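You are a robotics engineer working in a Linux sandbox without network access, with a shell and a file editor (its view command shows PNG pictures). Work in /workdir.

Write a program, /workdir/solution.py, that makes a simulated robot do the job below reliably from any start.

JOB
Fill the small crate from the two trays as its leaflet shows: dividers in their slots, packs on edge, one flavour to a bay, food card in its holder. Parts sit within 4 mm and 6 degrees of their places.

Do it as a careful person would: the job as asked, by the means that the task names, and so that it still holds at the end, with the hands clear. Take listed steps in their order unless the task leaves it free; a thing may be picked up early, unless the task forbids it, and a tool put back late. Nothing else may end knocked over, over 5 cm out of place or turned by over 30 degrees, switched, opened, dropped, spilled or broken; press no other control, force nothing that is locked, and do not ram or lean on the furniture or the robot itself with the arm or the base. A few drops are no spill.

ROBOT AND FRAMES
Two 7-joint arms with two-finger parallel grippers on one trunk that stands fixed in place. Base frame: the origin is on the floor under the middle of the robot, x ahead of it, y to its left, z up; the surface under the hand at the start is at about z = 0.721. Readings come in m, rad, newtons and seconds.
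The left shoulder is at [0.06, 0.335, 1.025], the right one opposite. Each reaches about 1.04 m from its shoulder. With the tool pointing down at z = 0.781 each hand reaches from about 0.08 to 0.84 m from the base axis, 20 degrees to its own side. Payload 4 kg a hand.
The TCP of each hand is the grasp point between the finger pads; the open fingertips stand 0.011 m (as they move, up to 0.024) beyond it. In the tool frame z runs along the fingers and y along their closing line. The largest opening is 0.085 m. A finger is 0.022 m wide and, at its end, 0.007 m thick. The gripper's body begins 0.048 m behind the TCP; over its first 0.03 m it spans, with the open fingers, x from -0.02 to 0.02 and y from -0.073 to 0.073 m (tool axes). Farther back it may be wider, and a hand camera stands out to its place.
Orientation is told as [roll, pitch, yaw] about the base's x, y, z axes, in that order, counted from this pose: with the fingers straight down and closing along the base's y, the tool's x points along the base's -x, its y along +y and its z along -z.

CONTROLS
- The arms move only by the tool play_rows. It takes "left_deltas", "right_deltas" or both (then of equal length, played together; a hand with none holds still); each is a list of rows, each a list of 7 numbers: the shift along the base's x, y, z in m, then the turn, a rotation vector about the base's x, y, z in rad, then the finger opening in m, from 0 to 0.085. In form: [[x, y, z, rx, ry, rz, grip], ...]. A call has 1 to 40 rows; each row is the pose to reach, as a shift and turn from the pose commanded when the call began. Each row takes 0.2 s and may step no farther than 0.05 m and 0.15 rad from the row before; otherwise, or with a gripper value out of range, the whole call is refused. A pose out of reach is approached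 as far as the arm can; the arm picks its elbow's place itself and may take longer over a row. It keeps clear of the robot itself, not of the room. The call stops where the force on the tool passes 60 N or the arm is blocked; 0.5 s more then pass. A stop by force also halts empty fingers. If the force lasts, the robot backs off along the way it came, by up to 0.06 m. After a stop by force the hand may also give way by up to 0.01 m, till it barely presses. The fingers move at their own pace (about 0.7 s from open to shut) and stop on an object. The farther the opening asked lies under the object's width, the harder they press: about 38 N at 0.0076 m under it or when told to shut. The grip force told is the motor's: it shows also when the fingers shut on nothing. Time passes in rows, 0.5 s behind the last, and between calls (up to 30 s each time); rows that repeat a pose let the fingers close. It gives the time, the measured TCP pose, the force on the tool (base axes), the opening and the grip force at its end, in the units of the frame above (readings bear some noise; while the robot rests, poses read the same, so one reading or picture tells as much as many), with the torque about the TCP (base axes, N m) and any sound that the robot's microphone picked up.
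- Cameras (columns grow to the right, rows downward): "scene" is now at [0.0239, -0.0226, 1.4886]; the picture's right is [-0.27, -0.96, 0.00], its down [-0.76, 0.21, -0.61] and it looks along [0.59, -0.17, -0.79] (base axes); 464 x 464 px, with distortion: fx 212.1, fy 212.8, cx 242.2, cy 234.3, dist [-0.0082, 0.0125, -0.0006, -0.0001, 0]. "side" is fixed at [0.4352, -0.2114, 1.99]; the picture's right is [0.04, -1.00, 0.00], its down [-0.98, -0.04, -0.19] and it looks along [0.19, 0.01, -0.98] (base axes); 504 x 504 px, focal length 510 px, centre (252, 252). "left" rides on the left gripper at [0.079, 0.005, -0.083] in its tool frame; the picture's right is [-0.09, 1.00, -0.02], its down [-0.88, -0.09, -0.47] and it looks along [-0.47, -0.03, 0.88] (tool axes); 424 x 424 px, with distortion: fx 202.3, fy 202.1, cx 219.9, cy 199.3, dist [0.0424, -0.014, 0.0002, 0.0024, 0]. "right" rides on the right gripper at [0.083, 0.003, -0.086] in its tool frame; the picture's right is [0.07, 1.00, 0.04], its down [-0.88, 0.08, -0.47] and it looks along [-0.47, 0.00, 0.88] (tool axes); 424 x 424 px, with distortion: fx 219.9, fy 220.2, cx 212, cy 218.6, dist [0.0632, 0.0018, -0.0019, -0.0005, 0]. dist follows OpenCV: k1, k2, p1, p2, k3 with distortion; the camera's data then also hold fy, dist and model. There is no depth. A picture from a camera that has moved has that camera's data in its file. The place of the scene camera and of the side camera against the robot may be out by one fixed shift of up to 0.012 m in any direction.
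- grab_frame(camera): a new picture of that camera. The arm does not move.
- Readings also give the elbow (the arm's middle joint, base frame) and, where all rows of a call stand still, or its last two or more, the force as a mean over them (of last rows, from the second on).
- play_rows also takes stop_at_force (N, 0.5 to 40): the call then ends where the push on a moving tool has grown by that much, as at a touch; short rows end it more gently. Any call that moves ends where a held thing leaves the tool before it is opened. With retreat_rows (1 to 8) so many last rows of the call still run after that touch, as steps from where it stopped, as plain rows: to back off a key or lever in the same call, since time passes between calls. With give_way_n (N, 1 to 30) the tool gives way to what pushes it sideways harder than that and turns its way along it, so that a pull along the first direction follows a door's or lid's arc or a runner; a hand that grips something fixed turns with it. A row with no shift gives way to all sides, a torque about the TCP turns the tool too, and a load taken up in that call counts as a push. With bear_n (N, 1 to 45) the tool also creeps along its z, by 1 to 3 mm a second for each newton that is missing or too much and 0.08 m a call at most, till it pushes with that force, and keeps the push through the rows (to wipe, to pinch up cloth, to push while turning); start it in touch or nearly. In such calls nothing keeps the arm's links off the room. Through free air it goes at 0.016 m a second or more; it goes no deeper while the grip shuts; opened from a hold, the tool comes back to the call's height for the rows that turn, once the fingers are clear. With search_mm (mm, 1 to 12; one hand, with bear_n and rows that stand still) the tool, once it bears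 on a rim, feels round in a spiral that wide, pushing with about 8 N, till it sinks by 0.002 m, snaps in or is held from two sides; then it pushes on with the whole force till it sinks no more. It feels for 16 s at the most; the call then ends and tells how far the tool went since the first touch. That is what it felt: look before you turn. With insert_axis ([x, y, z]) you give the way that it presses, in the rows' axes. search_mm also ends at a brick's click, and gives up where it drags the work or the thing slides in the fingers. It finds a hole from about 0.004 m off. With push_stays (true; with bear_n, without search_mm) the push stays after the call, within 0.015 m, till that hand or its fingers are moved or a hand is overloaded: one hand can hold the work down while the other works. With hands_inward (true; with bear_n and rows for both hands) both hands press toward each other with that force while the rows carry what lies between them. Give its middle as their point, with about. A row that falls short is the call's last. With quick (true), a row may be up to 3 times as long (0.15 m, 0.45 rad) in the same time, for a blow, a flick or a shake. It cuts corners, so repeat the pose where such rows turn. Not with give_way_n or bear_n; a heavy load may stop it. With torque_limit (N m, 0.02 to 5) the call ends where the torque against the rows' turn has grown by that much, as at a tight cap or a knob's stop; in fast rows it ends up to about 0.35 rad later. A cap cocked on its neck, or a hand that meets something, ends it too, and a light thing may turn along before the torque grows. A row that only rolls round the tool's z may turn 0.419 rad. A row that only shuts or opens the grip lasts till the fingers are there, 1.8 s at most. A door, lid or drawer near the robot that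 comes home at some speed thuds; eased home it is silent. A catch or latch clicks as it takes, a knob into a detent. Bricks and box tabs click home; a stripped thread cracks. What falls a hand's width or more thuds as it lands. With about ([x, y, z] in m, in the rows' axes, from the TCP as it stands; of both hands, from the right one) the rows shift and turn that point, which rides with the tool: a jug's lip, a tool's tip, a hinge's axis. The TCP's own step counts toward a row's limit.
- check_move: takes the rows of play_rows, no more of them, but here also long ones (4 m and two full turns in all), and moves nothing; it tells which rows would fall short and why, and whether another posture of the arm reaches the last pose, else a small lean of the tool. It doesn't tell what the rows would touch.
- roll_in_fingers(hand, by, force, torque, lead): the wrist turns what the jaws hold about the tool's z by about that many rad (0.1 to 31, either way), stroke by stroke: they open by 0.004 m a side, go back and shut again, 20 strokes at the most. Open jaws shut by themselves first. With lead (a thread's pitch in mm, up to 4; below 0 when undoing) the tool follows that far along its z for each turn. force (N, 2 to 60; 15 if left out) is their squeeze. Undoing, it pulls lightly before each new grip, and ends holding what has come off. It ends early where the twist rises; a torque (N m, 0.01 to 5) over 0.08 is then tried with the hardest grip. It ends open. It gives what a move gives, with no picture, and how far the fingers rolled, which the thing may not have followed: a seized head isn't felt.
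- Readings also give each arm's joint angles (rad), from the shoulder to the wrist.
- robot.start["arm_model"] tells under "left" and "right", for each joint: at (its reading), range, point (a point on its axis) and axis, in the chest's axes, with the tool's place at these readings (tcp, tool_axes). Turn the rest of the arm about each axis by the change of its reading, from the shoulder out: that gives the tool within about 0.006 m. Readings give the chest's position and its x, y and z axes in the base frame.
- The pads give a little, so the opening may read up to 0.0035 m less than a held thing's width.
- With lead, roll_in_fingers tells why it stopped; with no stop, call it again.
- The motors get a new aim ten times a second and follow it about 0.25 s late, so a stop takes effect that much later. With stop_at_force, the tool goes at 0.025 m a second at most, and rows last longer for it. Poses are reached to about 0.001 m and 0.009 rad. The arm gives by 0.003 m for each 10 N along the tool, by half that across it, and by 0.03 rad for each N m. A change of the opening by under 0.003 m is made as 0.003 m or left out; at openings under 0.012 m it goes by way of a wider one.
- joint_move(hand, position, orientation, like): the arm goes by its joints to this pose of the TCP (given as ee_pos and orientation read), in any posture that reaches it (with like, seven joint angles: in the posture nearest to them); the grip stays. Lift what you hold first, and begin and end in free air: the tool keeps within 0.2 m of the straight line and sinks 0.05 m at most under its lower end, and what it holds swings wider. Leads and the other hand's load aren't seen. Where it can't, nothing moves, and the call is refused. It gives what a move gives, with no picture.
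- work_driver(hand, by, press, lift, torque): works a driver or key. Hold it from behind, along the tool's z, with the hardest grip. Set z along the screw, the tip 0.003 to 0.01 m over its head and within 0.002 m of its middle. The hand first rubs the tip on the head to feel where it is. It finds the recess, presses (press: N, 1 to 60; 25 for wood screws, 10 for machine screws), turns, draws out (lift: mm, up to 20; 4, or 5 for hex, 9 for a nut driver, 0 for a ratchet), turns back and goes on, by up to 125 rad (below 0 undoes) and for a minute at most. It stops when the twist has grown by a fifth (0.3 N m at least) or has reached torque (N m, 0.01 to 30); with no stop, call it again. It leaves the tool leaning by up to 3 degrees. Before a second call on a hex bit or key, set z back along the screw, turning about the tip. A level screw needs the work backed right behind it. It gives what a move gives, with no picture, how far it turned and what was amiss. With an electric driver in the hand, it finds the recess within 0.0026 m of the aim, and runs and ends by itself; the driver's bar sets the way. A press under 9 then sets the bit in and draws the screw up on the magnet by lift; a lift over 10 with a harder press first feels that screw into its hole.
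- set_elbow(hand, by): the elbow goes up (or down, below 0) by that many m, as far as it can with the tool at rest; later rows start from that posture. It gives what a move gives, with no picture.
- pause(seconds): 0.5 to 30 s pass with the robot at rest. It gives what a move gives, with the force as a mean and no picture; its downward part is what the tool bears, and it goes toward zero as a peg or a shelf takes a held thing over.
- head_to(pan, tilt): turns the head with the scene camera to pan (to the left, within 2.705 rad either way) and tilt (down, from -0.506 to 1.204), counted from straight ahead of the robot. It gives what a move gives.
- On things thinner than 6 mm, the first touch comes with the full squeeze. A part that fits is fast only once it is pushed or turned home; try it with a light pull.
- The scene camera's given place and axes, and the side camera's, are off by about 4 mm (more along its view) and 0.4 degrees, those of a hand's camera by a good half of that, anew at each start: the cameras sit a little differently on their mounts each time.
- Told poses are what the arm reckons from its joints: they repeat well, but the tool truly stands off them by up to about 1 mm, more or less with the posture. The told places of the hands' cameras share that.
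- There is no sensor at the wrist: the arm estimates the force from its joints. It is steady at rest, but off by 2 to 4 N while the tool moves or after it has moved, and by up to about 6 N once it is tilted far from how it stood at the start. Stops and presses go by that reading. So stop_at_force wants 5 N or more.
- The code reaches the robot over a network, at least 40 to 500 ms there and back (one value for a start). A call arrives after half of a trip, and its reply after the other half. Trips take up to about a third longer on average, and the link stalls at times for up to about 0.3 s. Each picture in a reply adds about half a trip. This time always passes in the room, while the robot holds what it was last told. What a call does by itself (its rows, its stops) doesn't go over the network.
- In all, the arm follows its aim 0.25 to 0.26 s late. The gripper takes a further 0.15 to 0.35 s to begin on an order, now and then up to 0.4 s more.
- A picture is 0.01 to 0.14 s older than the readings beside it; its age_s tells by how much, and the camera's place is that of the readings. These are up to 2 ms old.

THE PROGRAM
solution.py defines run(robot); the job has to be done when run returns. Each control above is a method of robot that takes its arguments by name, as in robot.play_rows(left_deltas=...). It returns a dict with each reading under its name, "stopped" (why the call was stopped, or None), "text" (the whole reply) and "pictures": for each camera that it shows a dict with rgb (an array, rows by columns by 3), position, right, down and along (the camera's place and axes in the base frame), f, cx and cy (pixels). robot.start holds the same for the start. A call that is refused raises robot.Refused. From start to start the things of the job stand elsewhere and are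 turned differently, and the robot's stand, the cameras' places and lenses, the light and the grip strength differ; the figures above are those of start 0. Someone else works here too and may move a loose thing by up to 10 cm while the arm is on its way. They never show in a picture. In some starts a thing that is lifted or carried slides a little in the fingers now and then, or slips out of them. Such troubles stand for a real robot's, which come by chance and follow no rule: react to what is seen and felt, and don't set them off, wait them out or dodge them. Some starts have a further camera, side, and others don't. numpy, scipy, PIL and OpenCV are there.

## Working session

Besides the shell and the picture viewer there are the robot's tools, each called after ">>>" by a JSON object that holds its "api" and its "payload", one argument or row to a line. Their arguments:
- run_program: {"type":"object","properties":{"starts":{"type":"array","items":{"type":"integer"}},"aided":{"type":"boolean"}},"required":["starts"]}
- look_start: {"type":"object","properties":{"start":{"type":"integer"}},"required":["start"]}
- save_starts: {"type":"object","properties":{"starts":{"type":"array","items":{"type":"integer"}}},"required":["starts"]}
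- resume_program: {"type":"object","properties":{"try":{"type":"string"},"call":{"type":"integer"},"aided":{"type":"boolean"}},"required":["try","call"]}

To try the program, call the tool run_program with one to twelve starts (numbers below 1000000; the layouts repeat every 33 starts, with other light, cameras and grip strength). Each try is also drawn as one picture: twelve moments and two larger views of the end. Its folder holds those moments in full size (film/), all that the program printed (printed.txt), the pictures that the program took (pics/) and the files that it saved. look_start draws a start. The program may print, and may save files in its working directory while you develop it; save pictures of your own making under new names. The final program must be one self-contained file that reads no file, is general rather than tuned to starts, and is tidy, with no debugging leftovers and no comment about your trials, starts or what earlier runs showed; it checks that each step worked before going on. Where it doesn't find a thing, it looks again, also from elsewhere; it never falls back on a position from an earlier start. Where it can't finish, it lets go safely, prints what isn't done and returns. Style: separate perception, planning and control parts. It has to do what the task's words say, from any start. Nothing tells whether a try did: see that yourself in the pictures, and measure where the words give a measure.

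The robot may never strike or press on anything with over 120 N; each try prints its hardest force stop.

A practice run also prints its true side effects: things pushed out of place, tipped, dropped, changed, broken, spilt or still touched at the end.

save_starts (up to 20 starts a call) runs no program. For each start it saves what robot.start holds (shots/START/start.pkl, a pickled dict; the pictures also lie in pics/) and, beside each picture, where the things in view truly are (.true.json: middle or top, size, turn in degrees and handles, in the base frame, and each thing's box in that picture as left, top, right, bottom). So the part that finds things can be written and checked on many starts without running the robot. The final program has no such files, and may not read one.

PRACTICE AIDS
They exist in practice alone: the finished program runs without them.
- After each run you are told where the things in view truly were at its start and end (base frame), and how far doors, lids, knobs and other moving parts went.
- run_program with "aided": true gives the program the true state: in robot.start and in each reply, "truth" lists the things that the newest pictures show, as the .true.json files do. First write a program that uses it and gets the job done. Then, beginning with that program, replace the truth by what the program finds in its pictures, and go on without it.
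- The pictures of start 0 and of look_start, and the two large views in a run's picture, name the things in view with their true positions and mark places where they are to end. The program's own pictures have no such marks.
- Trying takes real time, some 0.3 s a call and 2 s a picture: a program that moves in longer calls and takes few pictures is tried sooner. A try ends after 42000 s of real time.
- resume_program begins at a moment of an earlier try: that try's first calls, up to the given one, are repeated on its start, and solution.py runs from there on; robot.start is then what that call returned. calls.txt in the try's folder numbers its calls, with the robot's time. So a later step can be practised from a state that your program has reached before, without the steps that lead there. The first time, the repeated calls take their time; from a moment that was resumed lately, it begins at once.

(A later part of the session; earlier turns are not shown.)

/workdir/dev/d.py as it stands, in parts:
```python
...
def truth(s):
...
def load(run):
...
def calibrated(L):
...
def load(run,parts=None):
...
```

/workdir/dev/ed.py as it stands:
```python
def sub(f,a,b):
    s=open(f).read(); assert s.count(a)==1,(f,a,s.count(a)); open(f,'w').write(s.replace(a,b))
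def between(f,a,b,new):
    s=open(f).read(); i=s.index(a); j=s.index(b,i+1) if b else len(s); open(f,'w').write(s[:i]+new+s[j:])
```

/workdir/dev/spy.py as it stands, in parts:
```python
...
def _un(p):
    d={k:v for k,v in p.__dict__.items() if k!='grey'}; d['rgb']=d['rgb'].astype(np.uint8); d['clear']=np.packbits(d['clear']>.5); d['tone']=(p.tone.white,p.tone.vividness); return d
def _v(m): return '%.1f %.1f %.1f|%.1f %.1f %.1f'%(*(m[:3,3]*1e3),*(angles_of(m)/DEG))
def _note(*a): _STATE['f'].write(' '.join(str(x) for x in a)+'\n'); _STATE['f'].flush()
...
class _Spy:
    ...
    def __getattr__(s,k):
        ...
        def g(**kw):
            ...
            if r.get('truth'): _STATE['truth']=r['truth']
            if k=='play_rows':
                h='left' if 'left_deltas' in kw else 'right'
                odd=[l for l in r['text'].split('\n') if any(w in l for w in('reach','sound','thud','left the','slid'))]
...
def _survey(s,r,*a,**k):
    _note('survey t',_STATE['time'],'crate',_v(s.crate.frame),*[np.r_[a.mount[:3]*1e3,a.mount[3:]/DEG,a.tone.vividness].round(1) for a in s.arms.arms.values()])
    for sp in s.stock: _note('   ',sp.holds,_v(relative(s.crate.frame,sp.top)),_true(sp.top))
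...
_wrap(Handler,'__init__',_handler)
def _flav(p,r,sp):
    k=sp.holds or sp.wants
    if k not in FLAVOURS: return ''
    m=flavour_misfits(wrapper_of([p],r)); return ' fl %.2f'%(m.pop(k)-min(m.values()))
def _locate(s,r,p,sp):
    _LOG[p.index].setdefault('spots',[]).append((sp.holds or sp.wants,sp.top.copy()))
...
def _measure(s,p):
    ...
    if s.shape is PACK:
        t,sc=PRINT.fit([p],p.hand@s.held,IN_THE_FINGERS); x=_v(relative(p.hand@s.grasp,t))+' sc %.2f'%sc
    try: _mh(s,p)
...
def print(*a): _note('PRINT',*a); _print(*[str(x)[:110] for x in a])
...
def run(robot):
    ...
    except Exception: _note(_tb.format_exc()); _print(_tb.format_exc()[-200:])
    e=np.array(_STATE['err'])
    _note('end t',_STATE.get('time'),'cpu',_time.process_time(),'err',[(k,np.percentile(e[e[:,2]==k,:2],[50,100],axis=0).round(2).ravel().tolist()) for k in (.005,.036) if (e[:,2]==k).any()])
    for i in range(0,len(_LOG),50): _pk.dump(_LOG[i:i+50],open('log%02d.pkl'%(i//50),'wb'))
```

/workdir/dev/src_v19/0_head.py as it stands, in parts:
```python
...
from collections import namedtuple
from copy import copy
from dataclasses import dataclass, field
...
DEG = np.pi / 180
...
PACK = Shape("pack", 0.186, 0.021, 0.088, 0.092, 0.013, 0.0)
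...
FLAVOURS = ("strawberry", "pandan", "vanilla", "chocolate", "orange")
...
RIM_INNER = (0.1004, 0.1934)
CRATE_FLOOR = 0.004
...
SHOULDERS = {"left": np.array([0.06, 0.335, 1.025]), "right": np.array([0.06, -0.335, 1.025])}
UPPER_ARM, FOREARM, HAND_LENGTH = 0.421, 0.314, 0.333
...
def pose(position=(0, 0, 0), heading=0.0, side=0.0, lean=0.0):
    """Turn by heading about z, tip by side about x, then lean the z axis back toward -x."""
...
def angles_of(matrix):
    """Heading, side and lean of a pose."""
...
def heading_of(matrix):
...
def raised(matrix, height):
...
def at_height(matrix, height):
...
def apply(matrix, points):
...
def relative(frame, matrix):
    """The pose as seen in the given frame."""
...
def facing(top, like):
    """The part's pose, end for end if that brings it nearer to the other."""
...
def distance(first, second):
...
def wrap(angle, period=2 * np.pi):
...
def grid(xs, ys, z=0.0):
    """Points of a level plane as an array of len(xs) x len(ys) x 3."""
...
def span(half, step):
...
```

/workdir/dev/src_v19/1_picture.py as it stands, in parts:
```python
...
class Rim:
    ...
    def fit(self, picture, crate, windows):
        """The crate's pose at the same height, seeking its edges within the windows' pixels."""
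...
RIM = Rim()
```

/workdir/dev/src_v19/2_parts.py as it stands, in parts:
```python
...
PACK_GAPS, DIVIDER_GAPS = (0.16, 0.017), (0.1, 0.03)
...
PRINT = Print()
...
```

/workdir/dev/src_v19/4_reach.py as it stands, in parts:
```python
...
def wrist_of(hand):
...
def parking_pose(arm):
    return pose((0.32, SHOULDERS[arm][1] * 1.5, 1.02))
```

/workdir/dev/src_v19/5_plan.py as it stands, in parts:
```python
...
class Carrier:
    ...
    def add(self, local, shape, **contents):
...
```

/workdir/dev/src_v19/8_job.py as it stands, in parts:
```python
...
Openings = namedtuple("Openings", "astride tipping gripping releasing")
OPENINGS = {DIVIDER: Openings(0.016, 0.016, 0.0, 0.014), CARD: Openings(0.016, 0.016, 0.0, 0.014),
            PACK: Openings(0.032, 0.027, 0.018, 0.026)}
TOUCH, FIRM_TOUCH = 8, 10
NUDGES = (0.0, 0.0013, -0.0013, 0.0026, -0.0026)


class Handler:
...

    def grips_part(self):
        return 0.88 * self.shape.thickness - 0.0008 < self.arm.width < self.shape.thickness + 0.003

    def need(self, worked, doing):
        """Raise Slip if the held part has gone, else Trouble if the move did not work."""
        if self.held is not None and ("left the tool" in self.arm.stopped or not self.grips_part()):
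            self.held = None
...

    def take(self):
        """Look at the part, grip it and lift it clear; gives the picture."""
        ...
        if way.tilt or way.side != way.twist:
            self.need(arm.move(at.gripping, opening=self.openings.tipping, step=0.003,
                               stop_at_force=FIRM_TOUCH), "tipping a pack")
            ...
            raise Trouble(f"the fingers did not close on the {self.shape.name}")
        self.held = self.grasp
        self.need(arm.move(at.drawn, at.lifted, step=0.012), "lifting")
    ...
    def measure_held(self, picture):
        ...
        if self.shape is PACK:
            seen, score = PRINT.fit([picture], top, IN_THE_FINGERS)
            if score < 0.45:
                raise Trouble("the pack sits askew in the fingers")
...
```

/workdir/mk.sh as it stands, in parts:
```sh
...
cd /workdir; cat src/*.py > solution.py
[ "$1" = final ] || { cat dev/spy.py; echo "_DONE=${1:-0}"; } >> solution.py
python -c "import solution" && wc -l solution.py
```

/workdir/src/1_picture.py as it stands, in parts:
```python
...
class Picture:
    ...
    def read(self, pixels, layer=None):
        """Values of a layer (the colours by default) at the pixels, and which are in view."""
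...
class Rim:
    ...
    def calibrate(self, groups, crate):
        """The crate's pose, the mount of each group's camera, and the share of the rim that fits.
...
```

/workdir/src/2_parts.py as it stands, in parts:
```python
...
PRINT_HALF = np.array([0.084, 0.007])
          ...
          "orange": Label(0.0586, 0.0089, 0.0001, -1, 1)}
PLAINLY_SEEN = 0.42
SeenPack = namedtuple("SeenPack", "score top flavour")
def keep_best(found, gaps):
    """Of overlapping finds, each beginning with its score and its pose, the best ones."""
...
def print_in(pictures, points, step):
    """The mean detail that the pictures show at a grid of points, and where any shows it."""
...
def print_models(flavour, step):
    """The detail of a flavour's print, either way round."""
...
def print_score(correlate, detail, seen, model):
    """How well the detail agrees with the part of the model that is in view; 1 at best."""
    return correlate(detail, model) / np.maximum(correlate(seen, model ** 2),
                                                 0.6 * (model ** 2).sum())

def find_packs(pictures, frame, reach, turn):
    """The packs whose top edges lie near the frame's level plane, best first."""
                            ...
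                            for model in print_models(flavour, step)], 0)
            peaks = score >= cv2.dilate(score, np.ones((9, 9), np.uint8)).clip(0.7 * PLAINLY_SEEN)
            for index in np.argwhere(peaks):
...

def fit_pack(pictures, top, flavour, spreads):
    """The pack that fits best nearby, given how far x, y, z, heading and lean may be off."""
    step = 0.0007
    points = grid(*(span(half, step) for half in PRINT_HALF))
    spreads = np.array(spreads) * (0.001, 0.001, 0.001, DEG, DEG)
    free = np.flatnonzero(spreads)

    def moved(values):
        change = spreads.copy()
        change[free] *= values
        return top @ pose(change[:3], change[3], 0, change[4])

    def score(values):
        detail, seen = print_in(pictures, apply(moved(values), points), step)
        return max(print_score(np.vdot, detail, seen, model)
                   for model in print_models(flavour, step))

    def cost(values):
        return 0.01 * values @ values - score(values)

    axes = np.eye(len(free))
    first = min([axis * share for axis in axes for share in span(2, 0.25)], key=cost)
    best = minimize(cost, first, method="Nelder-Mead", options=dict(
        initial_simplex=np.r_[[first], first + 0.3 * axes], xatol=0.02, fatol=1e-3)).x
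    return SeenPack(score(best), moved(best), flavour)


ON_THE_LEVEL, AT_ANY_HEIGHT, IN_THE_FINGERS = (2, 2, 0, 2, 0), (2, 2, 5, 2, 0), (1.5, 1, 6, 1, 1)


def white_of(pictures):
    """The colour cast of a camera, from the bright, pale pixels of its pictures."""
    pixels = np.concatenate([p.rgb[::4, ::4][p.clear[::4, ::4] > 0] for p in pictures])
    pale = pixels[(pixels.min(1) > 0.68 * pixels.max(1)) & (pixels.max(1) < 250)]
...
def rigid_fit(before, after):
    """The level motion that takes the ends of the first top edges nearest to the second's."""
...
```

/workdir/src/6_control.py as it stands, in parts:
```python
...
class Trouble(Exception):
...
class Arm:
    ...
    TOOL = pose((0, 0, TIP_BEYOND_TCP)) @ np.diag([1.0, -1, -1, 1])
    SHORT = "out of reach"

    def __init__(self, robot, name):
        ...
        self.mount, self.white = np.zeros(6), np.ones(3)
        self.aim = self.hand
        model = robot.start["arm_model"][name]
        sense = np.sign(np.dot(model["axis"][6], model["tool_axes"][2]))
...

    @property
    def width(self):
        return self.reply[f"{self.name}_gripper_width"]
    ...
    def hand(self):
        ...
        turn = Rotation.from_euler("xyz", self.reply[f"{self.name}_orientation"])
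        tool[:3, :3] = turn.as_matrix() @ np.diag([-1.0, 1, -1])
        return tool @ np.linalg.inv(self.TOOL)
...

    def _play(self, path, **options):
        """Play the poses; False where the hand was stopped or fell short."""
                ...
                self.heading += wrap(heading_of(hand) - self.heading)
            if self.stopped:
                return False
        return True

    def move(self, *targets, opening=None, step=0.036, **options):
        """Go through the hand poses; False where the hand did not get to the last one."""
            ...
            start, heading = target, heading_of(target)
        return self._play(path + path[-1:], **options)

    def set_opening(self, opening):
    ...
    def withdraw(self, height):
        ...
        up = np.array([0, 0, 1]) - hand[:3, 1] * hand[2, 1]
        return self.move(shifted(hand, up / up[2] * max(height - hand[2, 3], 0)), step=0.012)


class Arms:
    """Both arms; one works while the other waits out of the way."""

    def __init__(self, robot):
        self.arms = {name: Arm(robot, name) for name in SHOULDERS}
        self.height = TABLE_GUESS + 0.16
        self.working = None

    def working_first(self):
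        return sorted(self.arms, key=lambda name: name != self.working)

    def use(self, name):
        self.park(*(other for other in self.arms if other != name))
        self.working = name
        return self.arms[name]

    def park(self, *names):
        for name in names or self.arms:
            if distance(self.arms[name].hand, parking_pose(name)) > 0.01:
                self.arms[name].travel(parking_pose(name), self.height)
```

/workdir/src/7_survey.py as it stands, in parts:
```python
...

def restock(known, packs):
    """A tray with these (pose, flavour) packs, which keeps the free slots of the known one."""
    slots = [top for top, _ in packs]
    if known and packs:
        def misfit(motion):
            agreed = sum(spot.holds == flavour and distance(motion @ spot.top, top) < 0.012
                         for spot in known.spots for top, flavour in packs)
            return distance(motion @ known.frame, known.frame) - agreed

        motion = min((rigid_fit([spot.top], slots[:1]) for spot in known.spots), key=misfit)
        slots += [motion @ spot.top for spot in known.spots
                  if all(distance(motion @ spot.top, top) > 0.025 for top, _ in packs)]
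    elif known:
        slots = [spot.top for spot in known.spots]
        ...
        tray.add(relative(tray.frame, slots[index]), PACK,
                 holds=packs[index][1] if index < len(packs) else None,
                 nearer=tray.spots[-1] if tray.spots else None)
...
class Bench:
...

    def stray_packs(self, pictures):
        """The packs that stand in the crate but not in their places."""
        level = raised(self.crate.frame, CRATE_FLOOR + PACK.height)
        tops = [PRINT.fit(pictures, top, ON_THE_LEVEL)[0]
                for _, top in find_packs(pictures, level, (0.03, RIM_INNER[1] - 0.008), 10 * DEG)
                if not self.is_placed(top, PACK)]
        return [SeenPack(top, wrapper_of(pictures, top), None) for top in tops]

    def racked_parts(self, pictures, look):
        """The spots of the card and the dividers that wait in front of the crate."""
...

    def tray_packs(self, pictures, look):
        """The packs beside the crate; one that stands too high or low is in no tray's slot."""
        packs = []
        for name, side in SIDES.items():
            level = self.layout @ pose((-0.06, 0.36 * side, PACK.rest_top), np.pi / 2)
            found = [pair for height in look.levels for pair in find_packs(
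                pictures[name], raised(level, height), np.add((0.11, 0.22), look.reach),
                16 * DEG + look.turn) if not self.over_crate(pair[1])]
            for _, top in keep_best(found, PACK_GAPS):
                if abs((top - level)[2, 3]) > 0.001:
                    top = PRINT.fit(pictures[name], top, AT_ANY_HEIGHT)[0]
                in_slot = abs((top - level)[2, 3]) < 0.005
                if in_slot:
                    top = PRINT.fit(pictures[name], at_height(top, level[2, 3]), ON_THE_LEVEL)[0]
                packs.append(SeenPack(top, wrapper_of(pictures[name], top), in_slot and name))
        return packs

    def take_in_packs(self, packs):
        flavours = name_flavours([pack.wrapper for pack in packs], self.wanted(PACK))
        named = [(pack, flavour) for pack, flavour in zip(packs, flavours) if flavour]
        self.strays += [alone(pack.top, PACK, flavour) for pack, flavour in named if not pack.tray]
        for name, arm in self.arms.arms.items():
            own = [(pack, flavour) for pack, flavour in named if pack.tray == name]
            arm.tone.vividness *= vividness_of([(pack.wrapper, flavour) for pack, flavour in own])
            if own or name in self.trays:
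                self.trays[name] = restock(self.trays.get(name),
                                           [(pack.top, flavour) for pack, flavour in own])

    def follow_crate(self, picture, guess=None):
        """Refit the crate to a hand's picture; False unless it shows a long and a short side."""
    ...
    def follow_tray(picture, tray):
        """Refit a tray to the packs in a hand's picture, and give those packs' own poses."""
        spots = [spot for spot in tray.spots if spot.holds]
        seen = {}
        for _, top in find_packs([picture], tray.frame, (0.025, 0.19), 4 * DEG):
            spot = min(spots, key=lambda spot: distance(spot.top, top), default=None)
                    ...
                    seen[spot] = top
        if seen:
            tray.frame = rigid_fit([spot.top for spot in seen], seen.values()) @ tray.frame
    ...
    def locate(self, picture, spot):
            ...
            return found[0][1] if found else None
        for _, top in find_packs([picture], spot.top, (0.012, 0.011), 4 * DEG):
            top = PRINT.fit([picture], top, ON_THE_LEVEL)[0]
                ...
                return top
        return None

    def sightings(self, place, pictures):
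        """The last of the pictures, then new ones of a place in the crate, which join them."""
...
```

View /workdir/v/a.png

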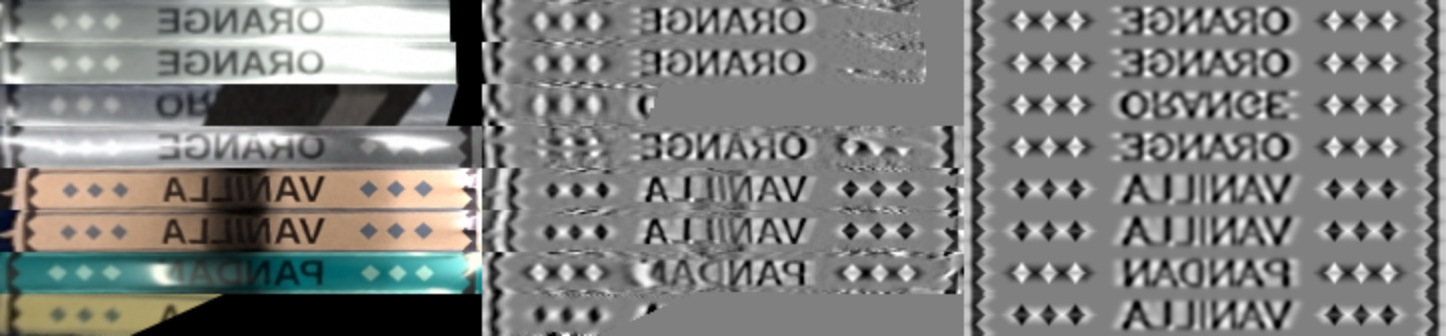

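```bash
cd /workdir && cat > /tmp/e3.py <<'E'
exec(open('dev/ed.py').read())
f='src/2_parts.py'
between(f,'def fit_pack','def white_of','''def fit_pack(pictures, top, flavour, spreads):
    """The pack that fits best nearby.

    The spreads tell how far x, y, z (in mm), heading and lean (in degrees) are likely to be off.
    """
    step, spreads = 0.0007, np.array(spreads)
    points = grid(*(span(half, step) for half in PRINT_HALF))

    def moved(values):
        change = values * (spreads > 0) * (0.001, 0.001, 0.001, DEG, DEG)
        return top @ pose(change[:3], change[3], 0, change[4])

    def score(values):
        detail, seen = print_in(pictures, apply(moved(values), points), step)
        return max(print_score(np.vdot, detail, seen, model)
                   for model in print_models(flavour, step))

    def cost(values):
        return 0.01 * np.square(values / spreads.clip(1)).sum() - score(values)

    def refined(first):
        return minimize(cost, first, method="Nelder-Mead", options=dict(
            initial_simplex=np.r_[[first], first + 0.7 * np.eye(5)], xatol=0.05, fatol=1e-3)).x

    coarse = product(*(span(2 * spread * (spread > 2), 1.5) for spread in spreads))
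    best = min(map(refined, sorted(map(np.array, coarse), key=cost)[:3]), key=cost)
    return SeenPack(score(best), moved(best), flavour)


ON_THE_LEVEL, AT_ANY_HEIGHT, IN_THE_FINGERS = (2, 2, 0, 2, 0), (2, 2, 5, 2, 0), (2, 1, 7, 1, 3)


''')
E
python /tmp/e3.py; cat > dev/t33.py <<'E'
exec(open('dev/d.py').read())
R=pickle.load(open('v/sight2.pkl','rb')); cur=None; D=[]; t0=time.time()
for r in R:
    o=r[0]
    if o[3]!='held': continue
    if cur!=o[0]: cur=o[0]; L=load(cur)
    f=fit_pack([L[o[1]]['p']],o[4],o[2],IN_THE_FINGERS); m=relative(o[4],f.top); d=np.r_[m[:3,3]*1e3,angles_of(m)[[0,2]]/DEG,f.score]; D.append(d)
    if f.score<.68 or abs(d[4])>1.5 or np.linalg.norm(d[:3])>3: print(o[0][9:],o[1],o[2][:4],round(L[o[1]]['tag'][1]/DEG),d,'%.2f'%r[2])
D=np.array(D); print(np.percentile(D,[5,50,95],axis=0),(time.time()-t0)/len(D))
E
python dev/t33.py
```

```text
100 124 vani 20 [-1.08  0.41 -1.05 -0.32  0.78  0.67] 0.67
100 223 oran 10 [-1.84  1.25 -2.28 -0.02 -0.1   0.79] 0.78
100 227 oran 20 [ 0.67  1.49 -5.02 -0.03 -0.45  0.75] 0.75
100 228 oran 20 [-0.2   0.46 -5.03  0.25  0.78  0.73] 0.73
113 47 pand 5 [-0.29  0.58 -1.47  0.08  0.12  0.66] 0.66
113 48 pand 5 [-0.49 -0.18 -0.95 -0.03  0.37  0.67] 0.67
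118 51 pand 30 [-0.76  0.55 -5.28  0.13 -0.3   0.82] 0.81
118 52 pand 30 [-0.85  0.57 -5.02  0.16 -0.24  0.82] 0.82
118 55 oran 40 [-0.33  0.85 -8.28 -0.21 -1.95  0.78] 0.77
118 56 oran 40 [ 0.36  1.17 15.51  0.63  2.09  0.25] 0.16
118 124 pand 0 [-0.21 -0.38 -5.09  0.03 -0.17  0.84] 0.84
118 128 pand 20 [ 0.06 -1.74 11.31  0.86  3.32  0.25] 0.12
118 211 choc 5 [-0.12  0.21 -4.64  0.01  0.42  0.84] 0.84
118 212 choc 5 [-0.23  0.35 -4.06 -0.1   0.66  0.84] 0.84
120 35 stra 20 [-0.11  0.22 -6.82 -0.   -0.23  0.78] 0.78
120 36 stra 20 [-0.12  0.06 -7.08  0.07 -0.45  0.8 ] 0.80
120 43 stra 25 [-0.24 -0.34 -4.33  1.34  2.53  0.25] 0.22
120 98 stra 25 [-0.38  1.04 -2.44  0.59 -1.25  0.22] 0.22
122 40 stra 15 [ 0.08  0.36 -5.14 -0.12  0.36  0.79] 0.79
122 41 stra 15 [ 0.16  0.13 -4.59 -0.17 -0.05  0.73] 0.73
122 64 vani 10 [-0.32  0.51 -4.54 -0.22  0.43  0.83] 0.83
122 65 vani 10 [ 0.08 -0.08 -3.86 -0.28  0.52  0.83] 0.83
122 68 vani 45 [ 0.17  0.07 -9.82  0.35 -0.98  0.86] 0.86
122 69 vani 45 [ 0.2  -0.09 -9.09  0.26 -1.28  0.85] 0.84
129 41 stra 10 [ 0.02  0.81 -7.84 -0.05  0.37  0.84] 0.84
129 42 stra 10 [-0.59  0.31 -7.65 -0.14  0.3   0.86] 0.85
129 57 pand 15 [ 0.59 -0.07 -7.06  0.08 -0.39  0.76] 0.76
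129 58 pand 15 [ 0.55 -0.16 -7.16  0.13 -0.3   0.79] 0.79
129 65 vani 0 [-0.66  0.18 -5.02  0.03  0.28  0.86] 0.86
129 66 vani 0 [-0.81 -0.05 -4.89 -0.07  0.36  0.83] 0.83
131 75 pand 0 [ 0.04  0.2  -4.13 -0.03  0.35  0.78] 0.77
131 76 pand 0 [ 0.04 -0.04 -4.11 -0.09  0.22  0.78] 0.78
131 225 vani 0 [-0.32  0.11 -1.52  0.02  3.09  0.82] 0.45
131 226 vani 0 [-0.21 -0.05 -1.7  -0.09  3.13  0.81] 0.48
99 41 stra 25 [-0.23  0.81 -3.43  0.1   0.06  0.82] 0.82
99 42 stra 25 [ 0.05  0.16 -3.76  0.13  0.18  0.84] 0.84
99 53 pand 10 [-0.53  0.2  -1.75 -0.07  0.2   0.64] 0.64
99 54 pand 10 [-0.34  0.71 -1.71 -0.16  0.35  0.67] 0.67
99 57 pand 25 [ 0.02  0.46 -6.19  0.16 -0.14  0.81] 0.81
99 58 pand 25 [-0.11  0.38 -6.38  0.16 -0.05  0.78] 0.78
99 62 vani 5 [-0.35  0.1  -4.33  0.04  0.42  0.84] 0.84
99 78 oran 45 [-0.67  0.46 -3.61  0.07 -0.18  0.83] 0.83
99 87 choc 0 [-1.31  0.41 -7.21  0.01 -0.37  0.83] 0.82
99 88 choc 0 [-0.69  0.34 -6.36  0.05  0.05  0.8 ] 0.80
[[-1.03 -0.62 -5.13 -0.21 -0.5   0.72]
 [-0.22  0.15 -0.86 -0.01  0.03  0.81]
 [ 0.6   0.77  0.04  0.22  0.52  0.89]] 0.19326352904028926
```

```bash
cd /workdir && python - <<'E'
import pickle,numpy as np
np.set_printoptions(precision=2,suppress=True,linewidth=170)
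s=pickle.load(open('shots/0/start.pkl','rb'))
for h in ('left','right'):
    m=s['arm_model'][h]; print(h,np.array(m['range']).T,np.array(m['at']),np.array(m['axis'])[:3],np.array(m['point'])[:3],sep='\n')
E
grep -n "^ *30[0-3]\b" runs/019_start100/calls.txt | cut -c1-250; grep -n -B6 -A3 "! 302" runs/019_start100/notes.txt | cut -c1-330; cat dev/kin.py | head -50
```

```text
left
[[-3.05 -2.2  -3.05  0.03 -3.05 -2.04 -3.05]
 [ 3.05  2.2   3.05  2.53  3.05  2.04  3.05]]
[ 0.05  0.48  0.78  1.41 -0.33  1.39 -2.41]
[[ 0.    0.   -1.  ]
 [ 0.05  1.    0.  ]
 [ 0.46 -0.02  0.89]]
[[ 0.06  0.33 -0.13]
 [ 0.06  0.34  0.  ]
 [ 0.16  0.34  0.19]]
right
[[-3.05 -2.2  -3.05  0.03 -3.05 -2.04 -3.05]
 [ 3.05  2.2   3.05  2.53  3.05  2.04  3.05]]
[-0.94  0.46 -1.45  1.5   0.46  1.58  2.65]
[[ 0.    0.    1.  ]
 [ 0.81  0.59  0.  ]
 [-0.26  0.36 -0.9 ]]
[[ 0.06 -0.33 -0.13]
 [ 0.06 -0.33  0.  ]
 [ 0.11 -0.41  0.19]]
300:300 775.1 s play_rows
301:301 778.2 s play_rows
302:302 781.0 s play_rows
303:303 782.0 s play_rows
142-  crate #94 False 0.0 0.0 0.0|0.0 0.0 -0.0 110 0
143-  locate #94 vanilla pack 2 0.5 -3.7 0.0|-3.9 0.0 -0.0 fl -0.74
144-  crate #95 False 0.0 0.0 0.0|0.0 0.0 -0.0 17 0
145-  locate #95 vanilla pack 2 -1.2 0.2 0.0|0.1 0.0 -0.0 fl -0.77
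146-T call 295 t 761.9 vanilla right lean 20 [ 0. -6. -6. -0.] [0. 0. 0. 0.] [  14. -348.] > [  0. -24.]
147-  locate #96  0.0 0.0 0.0|-0.0 0.0 -0.0 fl -0.75
148:  ! 302 right t 781.0  ['right hand out of reach, approached as far as the arm can: row 8 (row 8: joint 1 at its en'] [1.3, 0.0, -3.4] tip [   8. -206.  212.]
149-  ! 303 right t 782.0  ['right hand out of reach, approached as far as the arm can: row 1 (row 1: joint 1 at its en'] [0.1, 0.1, -3.9] tip [   8. -207.  218.]
150-PRINT vanilla pack 3: carrying: out of reach
151-calib share 0.87
import numpy as np
from scipy.spatial.transform import Rotation as Rot
class Kin:
    def __init__(s,m,chest):
        s.at=np.array(m['at']); s.pt=np.array(m['point'])+chest; s.ax=np.array(m['axis']); s.ax/=np.linalg.norm(s.ax,axis=1,keepdims=True)
        s.tcp=np.array(m['tcp'])+chest; s.R=np.array(m['tool_axes']).T; s.rng=np.array(m['range'])
    def fk(s,q):
        R=np.eye(3);t=np.zeros(3);P=[];A=[]
        for i in range(7):
            P.append(R@s.pt[i]+t);A.append(R@s.ax[i])
            Ri=Rot.from_rotvec(s.ax[i]*(q[i]-s.at[i])).as_matrix()
            t=t+R@(s.pt[i]-Ri@s.pt[i]);R=R@Ri
        return R@s.tcp+t,R@s.R,np.array(P),np.array(A)
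```

```bash
cd /workdir && cat > dev/t34.py <<'E'
exec(open('dev/d.py').read())
def elev(arm,hand):
    l=wrist_of(hand)-SHOULDERS[arm]; d=np.linalg.norm(l)
    return (np.arcsin(l[2]/d)+np.arccos(np.clip((UPPER_ARM**2+d*d-FOREARM**2)/(2*UPPER_ARM*d),-1,1)))/DEG
print('park',elev('left',parking_pose('left')))
for r in sorted(glob.glob('runs/019_*/log00.pkl')):
    L=load(r[5:-10],3); e=np.array([elev(d['arm'],d['p'].hand) for d in L]); o=np.argsort(-e)[:5]
    print(r[9:-10],(L[30]['crate'][:3,3]),'%.0f'%(heading_of(L[30]['crate'])/DEG),[(int(i),int(e[i]),(L[i]['tag'] or ['',0])[0][:4]) for i in o])
import collections
D=collections.defaultdict(list)
for s in range(33):
    for t in truth(s):
        if 'pack' in t['name'] or 'order' in t['name'] or 'divider' in t['name']: continue
        D[t['name']].append(np.r_[t['centre'],t['size']])
for k,v in D.items(): v=np.array(v); print(k,len(v),v.min(0),v.max(0)[:3])
E
python dev/t34.py
```

```text
park 88.72881631786498
start100 [0.69 0.15 0.72] 13 [(16, 69, ''), (47, 69, 'divi'), (117, 69, 'vani'), (145, 69, 'vani'), (87, 68, 'vani')]
start105 [0.75 0.11 0.72] 8 [(16, 63, ''), (58, 62, 'vani'), (17, 60, ''), (34, 58, 'stra'), (1, 56, '')]
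start113 [0.74 0.   0.72] 10 [(58, 63, 'vani'), (18, 60, ''), (34, 59, 'stra'), (13, 59, ''), (16, 57, '')]
start118 [ 0.77 -0.21  0.71] -9 [(105, 63, 'oran'), (13, 63, ''), (78, 63, 'oran'), (149, 63, 'pand'), (106, 61, 'oran')]
start119 [ 0.67 -0.18  0.71] -12 [(138, 72, 'oran'), (13, 72, ''), (111, 72, 'oran'), (112, 70, 'oran'), (14, 70, '')]
start120 [ 0.76 -0.21  0.71] -10 [(64, 64, 'stra'), (13, 64, ''), (91, 64, 'stra'), (119, 64, 'stra'), (146, 64, 'stra')]
start122 [ 0.75 -0.22  0.73] -7 [(13, 67, ''), (14, 65, ''), (47, 59, 'pand'), (99, 58, 'food'), (96, 58, 'oran')]
start129 [ 0.67 -0.19  0.73] -8 [(13, 74, ''), (14, 72, ''), (7, 65, ''), (100, 63, 'food'), (22, 62, 'divi')]
start131 [ 0.65 -0.23  0.73] -9 [(13, 78, ''), (138, 78, 'pand'), (111, 78, 'pand'), (68, 78, 'pand'), (139, 76, 'pand')]
start99 [ 0.76 -0.24  0.72] -11 [(13, 65, ''), (111, 65, 'choc'), (14, 63, ''), (112, 63, 'choc'), (125, 57, 'oran')]
small blue crate 33 [ 0.6  -0.24  0.76  0.41  0.23  0.1 ] [0.77 0.22 0.78]
food card 33 [ 0.39 -0.18  0.75  0.11  0.    0.07] [0.56 0.16 0.77]
```

```bash
cd /workdir && cat > dev/t35.py <<'E'
exec(open('dev/d.py').read())
import re
PLAINLY_SEEN=.35
T=[];F=[];t0=time.time()
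for r in sorted(glob.glob('runs/019_*/log00.pkl')):
    run=r[5:-10]; L=calibrated(load(run,4))
    wide=[i for i,d in enumerate(L) if d['width']>.08]
    crate=[d for d in L if d['tag']][0]['crate']; n=len([d for d in L if not d['tag']]); s=[]
    for h,side in SIDES.items():
        P=[d['p'] for d in L[n-4:n] if d['arm']==h]
        level=crate@pose((-.06,.36*side,PACK.rest_top),np.pi/2)
        f=keep_best([p for z in (0,.016) for p in find_packs(P,raised(level,z),(.11,.22),16*DEG)],PACK_GAPS); k=8 if h=='left' else 7
        s+=['%.2f'%f[k-1].score,'%.2f'%min(fit_pack(P,p.top,p.flavour,ON_THE_LEVEL).score for p in f[:k]),'/','%.2f'%(f[k].score if len(f)>k else 0),''.join(p.flavour[0] for p in f[:k])]
    print(run,*s,'%.0fs'%(time.time()-t0)); t0=time.time()
    # a later survey
    for i in range(len(L)-12,60,-1):
        if [d['arm'] for d in L[i:i+12]]==['left']*6+['right']*6 and all(d['width']>.08 for d in L[i:i+12]):
            P=[d['p'] for d in L[i:i+12]]; c,m,sh=RIM.calibrate([P[:6],P[6:]],L[i]['crate'])
            f=find_packs(P,raised(c,.092),(.03,.185),10*DEG)
            print('   crate',i,*['%s%.0f:%.2f'%(p.flavour[0],relative(c,p.top)[1,3]*1e3,p.score) for p in sorted(f,key=lambda p:-relative(c,p.top)[1,3])]); break
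E
python dev/t35.py
```

```text
019_start100 0.70 0.85 / 0.37 vposscpc 0.70 0.77 / 0.37 vovposc 4s
   crate 179 s181:0.74 s157:0.77 s132:0.76 p103:0.74 p79:0.68 p52:0.66 v24:0.67 v1:0.67
019_start105 0.69 0.78 / 0.32 vvsspopc 0.70 0.76 / 0.37 voopcsc 6s
019_start113 0.58 0.61 / 0.41 ooovpssc 0.64 0.81 / 0.33 vvsppcc 3s
019_start118 0.66 0.77 / 0.34 vvssoppc 0.65 0.79 / 0.30 ovspocc 3s
   crate 164 s181:0.81 s157:0.81 s133:0.80 p104:0.76 p79:0.77
019_start119 0.80 0.77 / 0.39 svssvpco 0.70 0.75 / 0.35 vpopocc 6s
   crate 172 s181:0.87 s157:0.82 s133:0.79 p103:0.75 p78:0.75 p54:0.75 v26:0.78 v0:0.80 v-23:0.78 c-53:0.77 c-77:0.69 c-101:0.70 o-131:0.75 o-155:0.67
019_start120 0.72 0.81 / 0.38 svopospc 0.66 0.80 / 0.39 ovsvpcc 6s
   crate 185 s180:0.74 s156:0.72 p103:0.64
019_start122 0.69 0.82 / 0.40 vssvppoc 0.71 0.79 / 0.30 sopvocc 5s
019_start129 0.71 0.81 / 0.41 vososopc 0.72 0.81 / 0.34 svvpccp 3s
019_start131 0.71 0.77 / 0.40 vvpossco 0.72 0.78 / 0.28 voscppc 3s
   crate 186 s181:0.79 s156:0.79 s130:0.73 p102:0.74 p78:0.76
019_start99 0.70 0.80 / 0.37 svpsoccc 0.76 0.79 / 0.33 vsvopop 5s
   crate 91 s180:0.79 s157:0.81 s132:0.81 p102:0.79 p77:0.77 p53:0.78 v24:0.80 v0:0.84 v-24:0.84 c-53:0.75 c-78:0.76
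```

```bash
cd /workdir && cat > /tmp/e4.py <<'E'
exec(open('dev/ed.py').read())
f='src/2_parts.py'
sub(f,'PLAINLY_SEEN = 0.42','PLAINLY_SEEN = 0.5')
sub(f,'.clip(0.7 * PLAINLY_SEEN)','.clip(PLAINLY_SEEN)')
sub(f,'0.6 * (model ** 2).sum()','0.7 * (model ** 2).sum()')
f='src/4_reach.py'
sub(f,'''    return pose((0.32, SHOULDERS[arm][1] * 1.5, 1.02))''','''    """Out of the other arm's way, with the upper arm well off the upright, where it may flip."""
    return pose((0.35, SHOULDERS[arm][1] * 1.5, 1.0), lean=-15 * DEG)''')
f='src/7_survey.py'
between(f,'def restock','    elif known:','''def restock(known, packs):
    """A tray with these packs, which keeps the free slots of the known one."""
    slots = [pack.top for pack in packs]
    if known and packs:
        def misfit(motion):
            agreed = sum(spot.holds == pack.flavour and distance(motion @ spot.top, pack.top) < 0.012
                         for spot, pack in product(known.spots, packs))
            return distance(motion @ known.frame, known.frame) - agreed

        motion = min((rigid_fit([spot.top], slots[:1]) for spot in known.spots), key=misfit)
        slots += [motion @ spot.top for spot in known.spots
                  if all(distance(motion @ spot.top, pack.top) > 0.025 for pack in packs)]
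''')
sub(f,'holds=packs[index][1] if','holds=packs[index].flavour if')
between(f,'    def stray_packs','    def racked_parts','''    def stray_packs(self, pictures):
        """The packs that stand in the crate but not in their places, each paired with no tray."""
        level = raised(self.crate.frame, CRATE_FLOOR + PACK.height)
        return [(fit_pack(pictures, top, flavour, ON_THE_LEVEL), None) for _, top, flavour
                in find_packs(pictures, level, (0.03, RIM_INNER[1] - 0.008), 10 * DEG)
                if not self.is_placed(top, PACK)]

''')
between(f,'    def tray_packs','    def follow_crate','''    def tray_packs(self, pictures, look):
        """The packs beside the crate, each with its tray; one too high or too low is in none."""
        packs = []
        for name, side in SIDES.items():
            level = self.layout @ pose((-0.06, 0.36 * side, PACK.rest_top), np.pi / 2)
            found = [pack for height in look.levels for pack in find_packs(
                pictures[name], raised(level, height), np.add((0.11, 0.22), look.reach),
                16 * DEG + look.turn) if not self.over_crate(pack.top)]
            for _, top, flavour in keep_best(found, PACK_GAPS):
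                if abs((top - level)[2, 3]) > 0.001:
                    top = fit_pack(pictures[name], top, flavour, AT_ANY_HEIGHT).top
                tray = name if abs((top - level)[2, 3]) < 0.005 else None
                if tray:
                    top = at_height(top, level[2, 3])
                packs.append((fit_pack(pictures[name], top, flavour, ON_THE_LEVEL), tray))
        return packs

    def take_in_packs(self, packs):
        """Note the (pack, tray) pairs; of more than the crate wants, the most plainly seen."""
        wanted, kept = self.wanted(PACK), {tray: [] for tray in (None, *SIDES)}
        for pack, tray in sorted(packs, key=lambda pair: -pair[0].score):
            if pack.flavour in wanted:
                wanted.remove(pack.flavour)
                kept[tray].append(pack)
        self.strays += [alone(pack.top, PACK, pack.flavour) for pack in kept[None]]
        self.trays = {name: restock(self.trays.get(name), kept[name])
                      for name in SIDES if kept[name] or name in self.trays}

''')
between(f,'        for _, top in find_packs([picture], tray.frame','        if seen:','''        for _, top, flavour in find_packs([picture], tray.frame, (0.025, 0.19), 4 * DEG):
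            for spot in tray.spots:
                if spot.holds == flavour and abs(relative(spot.top, top)[1, 3]) < 0.016:
                    top = fit_pack([picture], top, flavour, ON_THE_LEVEL).top
                    seen[spot] = facing(top, spot.top)
''')
sub(f,'        spots = [spot for spot in tray.spots if spot.holds]\n','')
between(f,'        for _, top in find_packs([picture], spot.top','        return None\n\n    def sightings','''        for _, top, flavour in find_packs([picture], spot.top, (0.012, 0.011), 4 * DEG):
            if flavour == (spot.holds or spot.wants):
                return fit_pack([picture], top, flavour, ON_THE_LEVEL).top
''')
f='src/6_control.py'
between(f,'        self.aim = self.hand\n        model','    @property\n    def width','''        self.first_posture = self.joints
        self._take_bearings()

    def _take_bearings(self):
        """Take the measured pose for the commanded one, and the heading from the wrist's joint."""
        self.aim, self.free_moves = self.hand, 1
        model = self.robot.start["arm_model"][self.name]
        by_joint = -np.sign(np.dot(model["axis"][6], model["tool_axes"][2])) * self.joints[6]
        self.heading = by_joint + wrap(heading_of(self.hand) - by_joint)

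    @property
    def joints(self):
        return self.reply[f"{self.name}_joint angles"]

''')
E
python /tmp/e4.py; python - <<'E'
import pickle,numpy as np
np.set_printoptions(precision=2,suppress=True,linewidth=170)
for h in ('left','right'):
    J=[];O=[]
    for s in range(33):
        d=pickle.load(open(f'/workdir/shots/{s}/start.pkl','rb')); J.append(d[h+'_joint angles']); O.append(np.r_[d[h+'_ee_pos'],d[h+'_orientation']])
    J=np.array(J);O=np.array(O); print(h,J.min(0),J.max(0),O.min(0),O.max(0),sep='\n')
    m=d['arm_model'][h]; print(np.dot(m['axis'][6],m['tool_axes'][2]),np.c_[J[:8],O[:8,5]])
E
```

```text
left
[-0.81 -0.85 -1.59  0.74 -0.38  1.29 -2.73]
[2.24 0.82 1.43 1.67 0.82 1.73 2.69]
[ 0.37  0.01  0.99 -0.01 -0.   -0.  ]
[0.54 0.53 1.11 0.   0.   0.  ]
1.000001 [[ 0.05  0.48  0.78  1.41 -0.33  1.39 -2.41 -0.  ]
 [-0.13  0.21 -0.61  1.49  0.12  1.48  2.66  0.  ]
 [ 1.03  0.39  1.43  1.59 -0.38  1.5  -2.73  0.  ]
 [ 0.34  0.61 -0.34  0.89  0.19  1.67  2.53  0.  ]
 [-0.21  0.5  -0.79  1.44  0.36  1.35  2.55  0.  ]
 [ 0.14  0.59 -0.53  1.26  0.29  1.36  2.49  0.  ]
 [-0.62  0.57 -1.38  1.37  0.56  1.64  2.46  0.  ]
 [-0.22  0.48 -0.73  1.5   0.33  1.29  2.6   0.  ]]
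right
[-1.03 -0.6  -1.63  1.19 -0.5   1.27 -2.62]
[2.03 0.78 1.41 1.67 0.76 1.68 2.65]
[ 0.38 -0.58  1.   -0.   -0.   -0.  ]
[0.53 0.   1.11 0.   0.   0.  ]
-1.00000001 [[-0.94  0.46 -1.45  1.5   0.46  1.58  2.65  0.  ]
 [ 0.    0.35 -0.68  1.42  0.22  1.45  2.46  0.  ]
 [-0.02  0.55 -0.65  1.32  0.33  1.38  2.52  0.  ]
 [-0.7   0.57 -1.33  1.58  0.56  1.43  2.47 -0.  ]
 [-0.47  0.54 -1.16  1.39  0.49  1.52  2.48 -0.  ]
 [-0.66  0.54 -1.3   1.49  0.52  1.5   2.5  -0.  ]
 [ 0.27  0.36 -0.39  1.3   0.14  1.51  2.49 -0.  ]
 [ 0.04  0.29 -0.56  1.39  0.15  1.5   2.56  0.  ]]
```

```bash
cd /workdir && cat > /tmp/e5.py <<'E'
exec(open('dev/ed.py').read())
f='src/6_control.py'
sub(f,'        self.first_posture = self.joints\n','')
sub(f,'''    SHORT = "out of reach"
''','''    DOWN = np.diag([-1.0, 1, -1])
    PLAIN_POSTURE = [0.0, 0.4, 0.0, 1.5, 0.0, 1.4, 0.0]
    SHORT = "out of reach"
''')
sub(f,'turn.as_matrix() @ np.diag([-1.0, 1, -1])','turn.as_matrix() @ self.DOWN')
sub(f,'''            if self.stopped:
                return False
        return True
''','''            if self.stopped:
                self.free_moves = 0
                return False
        return True
''')
sub(f,'''        return self._play(path + path[-1:], **options)
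''','''        arrived = self._play(path + path[-1:], **options)
        if arrived and not options:
            self._mend_aim()
        return arrived
''')
sub(f,'''    def _play(self''','''    def _mend_aim(self):
        """After a stop the commanded pose is only roughly known; each free move tells it better."""
        self.free_moves += 1
        self.aim = between(self.aim, self.hand, max(1 / self.free_moves, 0.1))

    def _play(self''')
sub(f,'''step=0.012)


class Arms''','''step=0.012)

    def park(self, height):
        """Go to the parking pose, and there unwind the shoulder if it has swung far round."""
        home = parking_pose(self.name)
        if distance(self.hand, home) > 0.01:
            self.travel(home, height)
        if self.stopped in ("", self.SHORT) and (abs(self.joints[0]) > 1.6 or self.joints[1] < 0):
            self.withdraw(home[2, 3])
            tool = home @ self.TOOL
            turn = Rotation.from_matrix(tool[:3, :3] @ self.DOWN).as_euler("xyz")
            with suppress(self.robot.Refused):
                self.reply = self.robot.joint_move(hand=self.name, position=tool[:3, 3].tolist(),
                                                   orientation=turn.tolist(), like=self.PLAIN_POSTURE)
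                self._take_bearings()


class Arms''')
between(f,'            if distance(self.arms[name].hand',None,'''            self.arms[name].park(self.height)


''')
sub('src/0_head.py','from copy import copy','from contextlib import suppress\nfrom copy import copy')
f='src/8_job.py'
sub(f,'Openings(0.032, 0.027, 0.018, 0.026)','Openings(0.034, 0.030, 0.0174, 0.026)')
between(f,'    def grips_part','    def need','''    def grips_part(self):
        thickness = self.shape.thickness
        return self.arm.squeeze > 1.5 and 0.7 * thickness - 0.0004 < self.arm.width < thickness + 0.003

''')
between(f,'            self.need(arm.move(at.gripping, opening=self.openings.tipping','        self.held = self.grasp','''            self.tip(at.gripping)
        self.grip()
''')
sub(f,'''    def take(self):''','''    def tip(self, hand):
        """Tip a pack with the open fingers; that it swings free between them is no harm."""
        for _ in range(3):
            if self.arm.move(hand, opening=self.openings.tipping, step=0.003,
                             stop_at_force=FIRM_TOUCH):
                return
            self.need(LEFT_THE_TOOL in self.arm.stopped, "tipping a pack")

    def grip(self):
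        """Close the fingers, and a little farther if they feel nothing yet."""
        for opening in (self.openings.gripping, max(self.openings.gripping - 0.003, 0)):
            if not self.arm.set_opening(opening):
                self.arm.set_opening(opening)
            if self.grips_part():
                return
        raise Trouble(f"the fingers did not close on the {self.shape.name}")

    def take(self):''')
sub(f,'("left the tool" in self.arm.stopped','(LEFT_THE_TOOL in self.arm.stopped')
sub(f,'TOUCH, FIRM_TOUCH = 8, 10\n','TOUCH, FIRM_TOUCH = 8, 10\nLEFT_THE_TOOL = "left the tool"\n')
sub(f,'''            seen, score = PRINT.fit([picture], top, IN_THE_FINGERS)
            if score < 0.45:''','''            score, seen, _ = fit_pack([picture], top, self.kind, IN_THE_FINGERS)
            if score < 0.8 * PLAINLY_SEEN:''')
f='dev/spy.py'
sub(f,"; d['tone']=(p.tone.white,p.tone.vividness)","")
sub(f,",a.tone.vividness]","]")
between(f,'def _flav','def _locate','''def _flav(p,r,sp):
    k=sp.holds or sp.wants
    return ' s%.2f'%fit_pack([p],r,k,ON_THE_LEVEL).score if k in FLAVOURS else ''
''')
sub(f,"t,sc=PRINT.fit([p],p.hand@s.held,IN_THE_FINGERS)","sc,t,_=fit_pack([p],p.hand@s.held,s.kind,IN_THE_FINGERS)")
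sub(f,"""            if k=='play_rows':
""","""            if k=='joint_move': _note('  JOINT_MOVE',s.n,kw['hand'],r['stopped'],r[kw['hand']+'_joint angles'])
            if k=='play_rows':
                _STATE.setdefault('J',[]).append(r['left_joint angles']+r['right_joint angles'])
""")
sub(f,"    e=np.array(_STATE['err'])\n","    e=np.array(_STATE['err']); J=np.array(_STATE['J']).reshape(-1,7); _note('joints',J.min(0).round(1),J.max(0).round(1))\n")
E
python /tmp/e5.py; ./mk.sh; python - <<'E'
import pickle,numpy as np
for s in range(33):
    d=pickle.load(open(f'/workdir/shots/{s}/start.pkl','rb'))
    for h in ('left','right'):
        j=d[h+'_joint angles']
        if j[1]<0 or abs(j[0])>1.3: print(s,h,j,d[h+'_ee_pos'])
E
```

```text
1678 solution.py
17 left [2.236, -0.855, 1.269, 1.665, 0.817, 1.73, 2.203] [0.4411, 0.3173, 1.0512]
22 right [2.026, -0.572, 1.384, 1.559, 0.567, 1.681, 2.534] [0.4211, -0.3432, 1.1106]
27 right [1.998, -0.597, 1.405, 1.674, 0.588, 1.576, 2.517] [0.4182, -0.3482, 1.0725]
```

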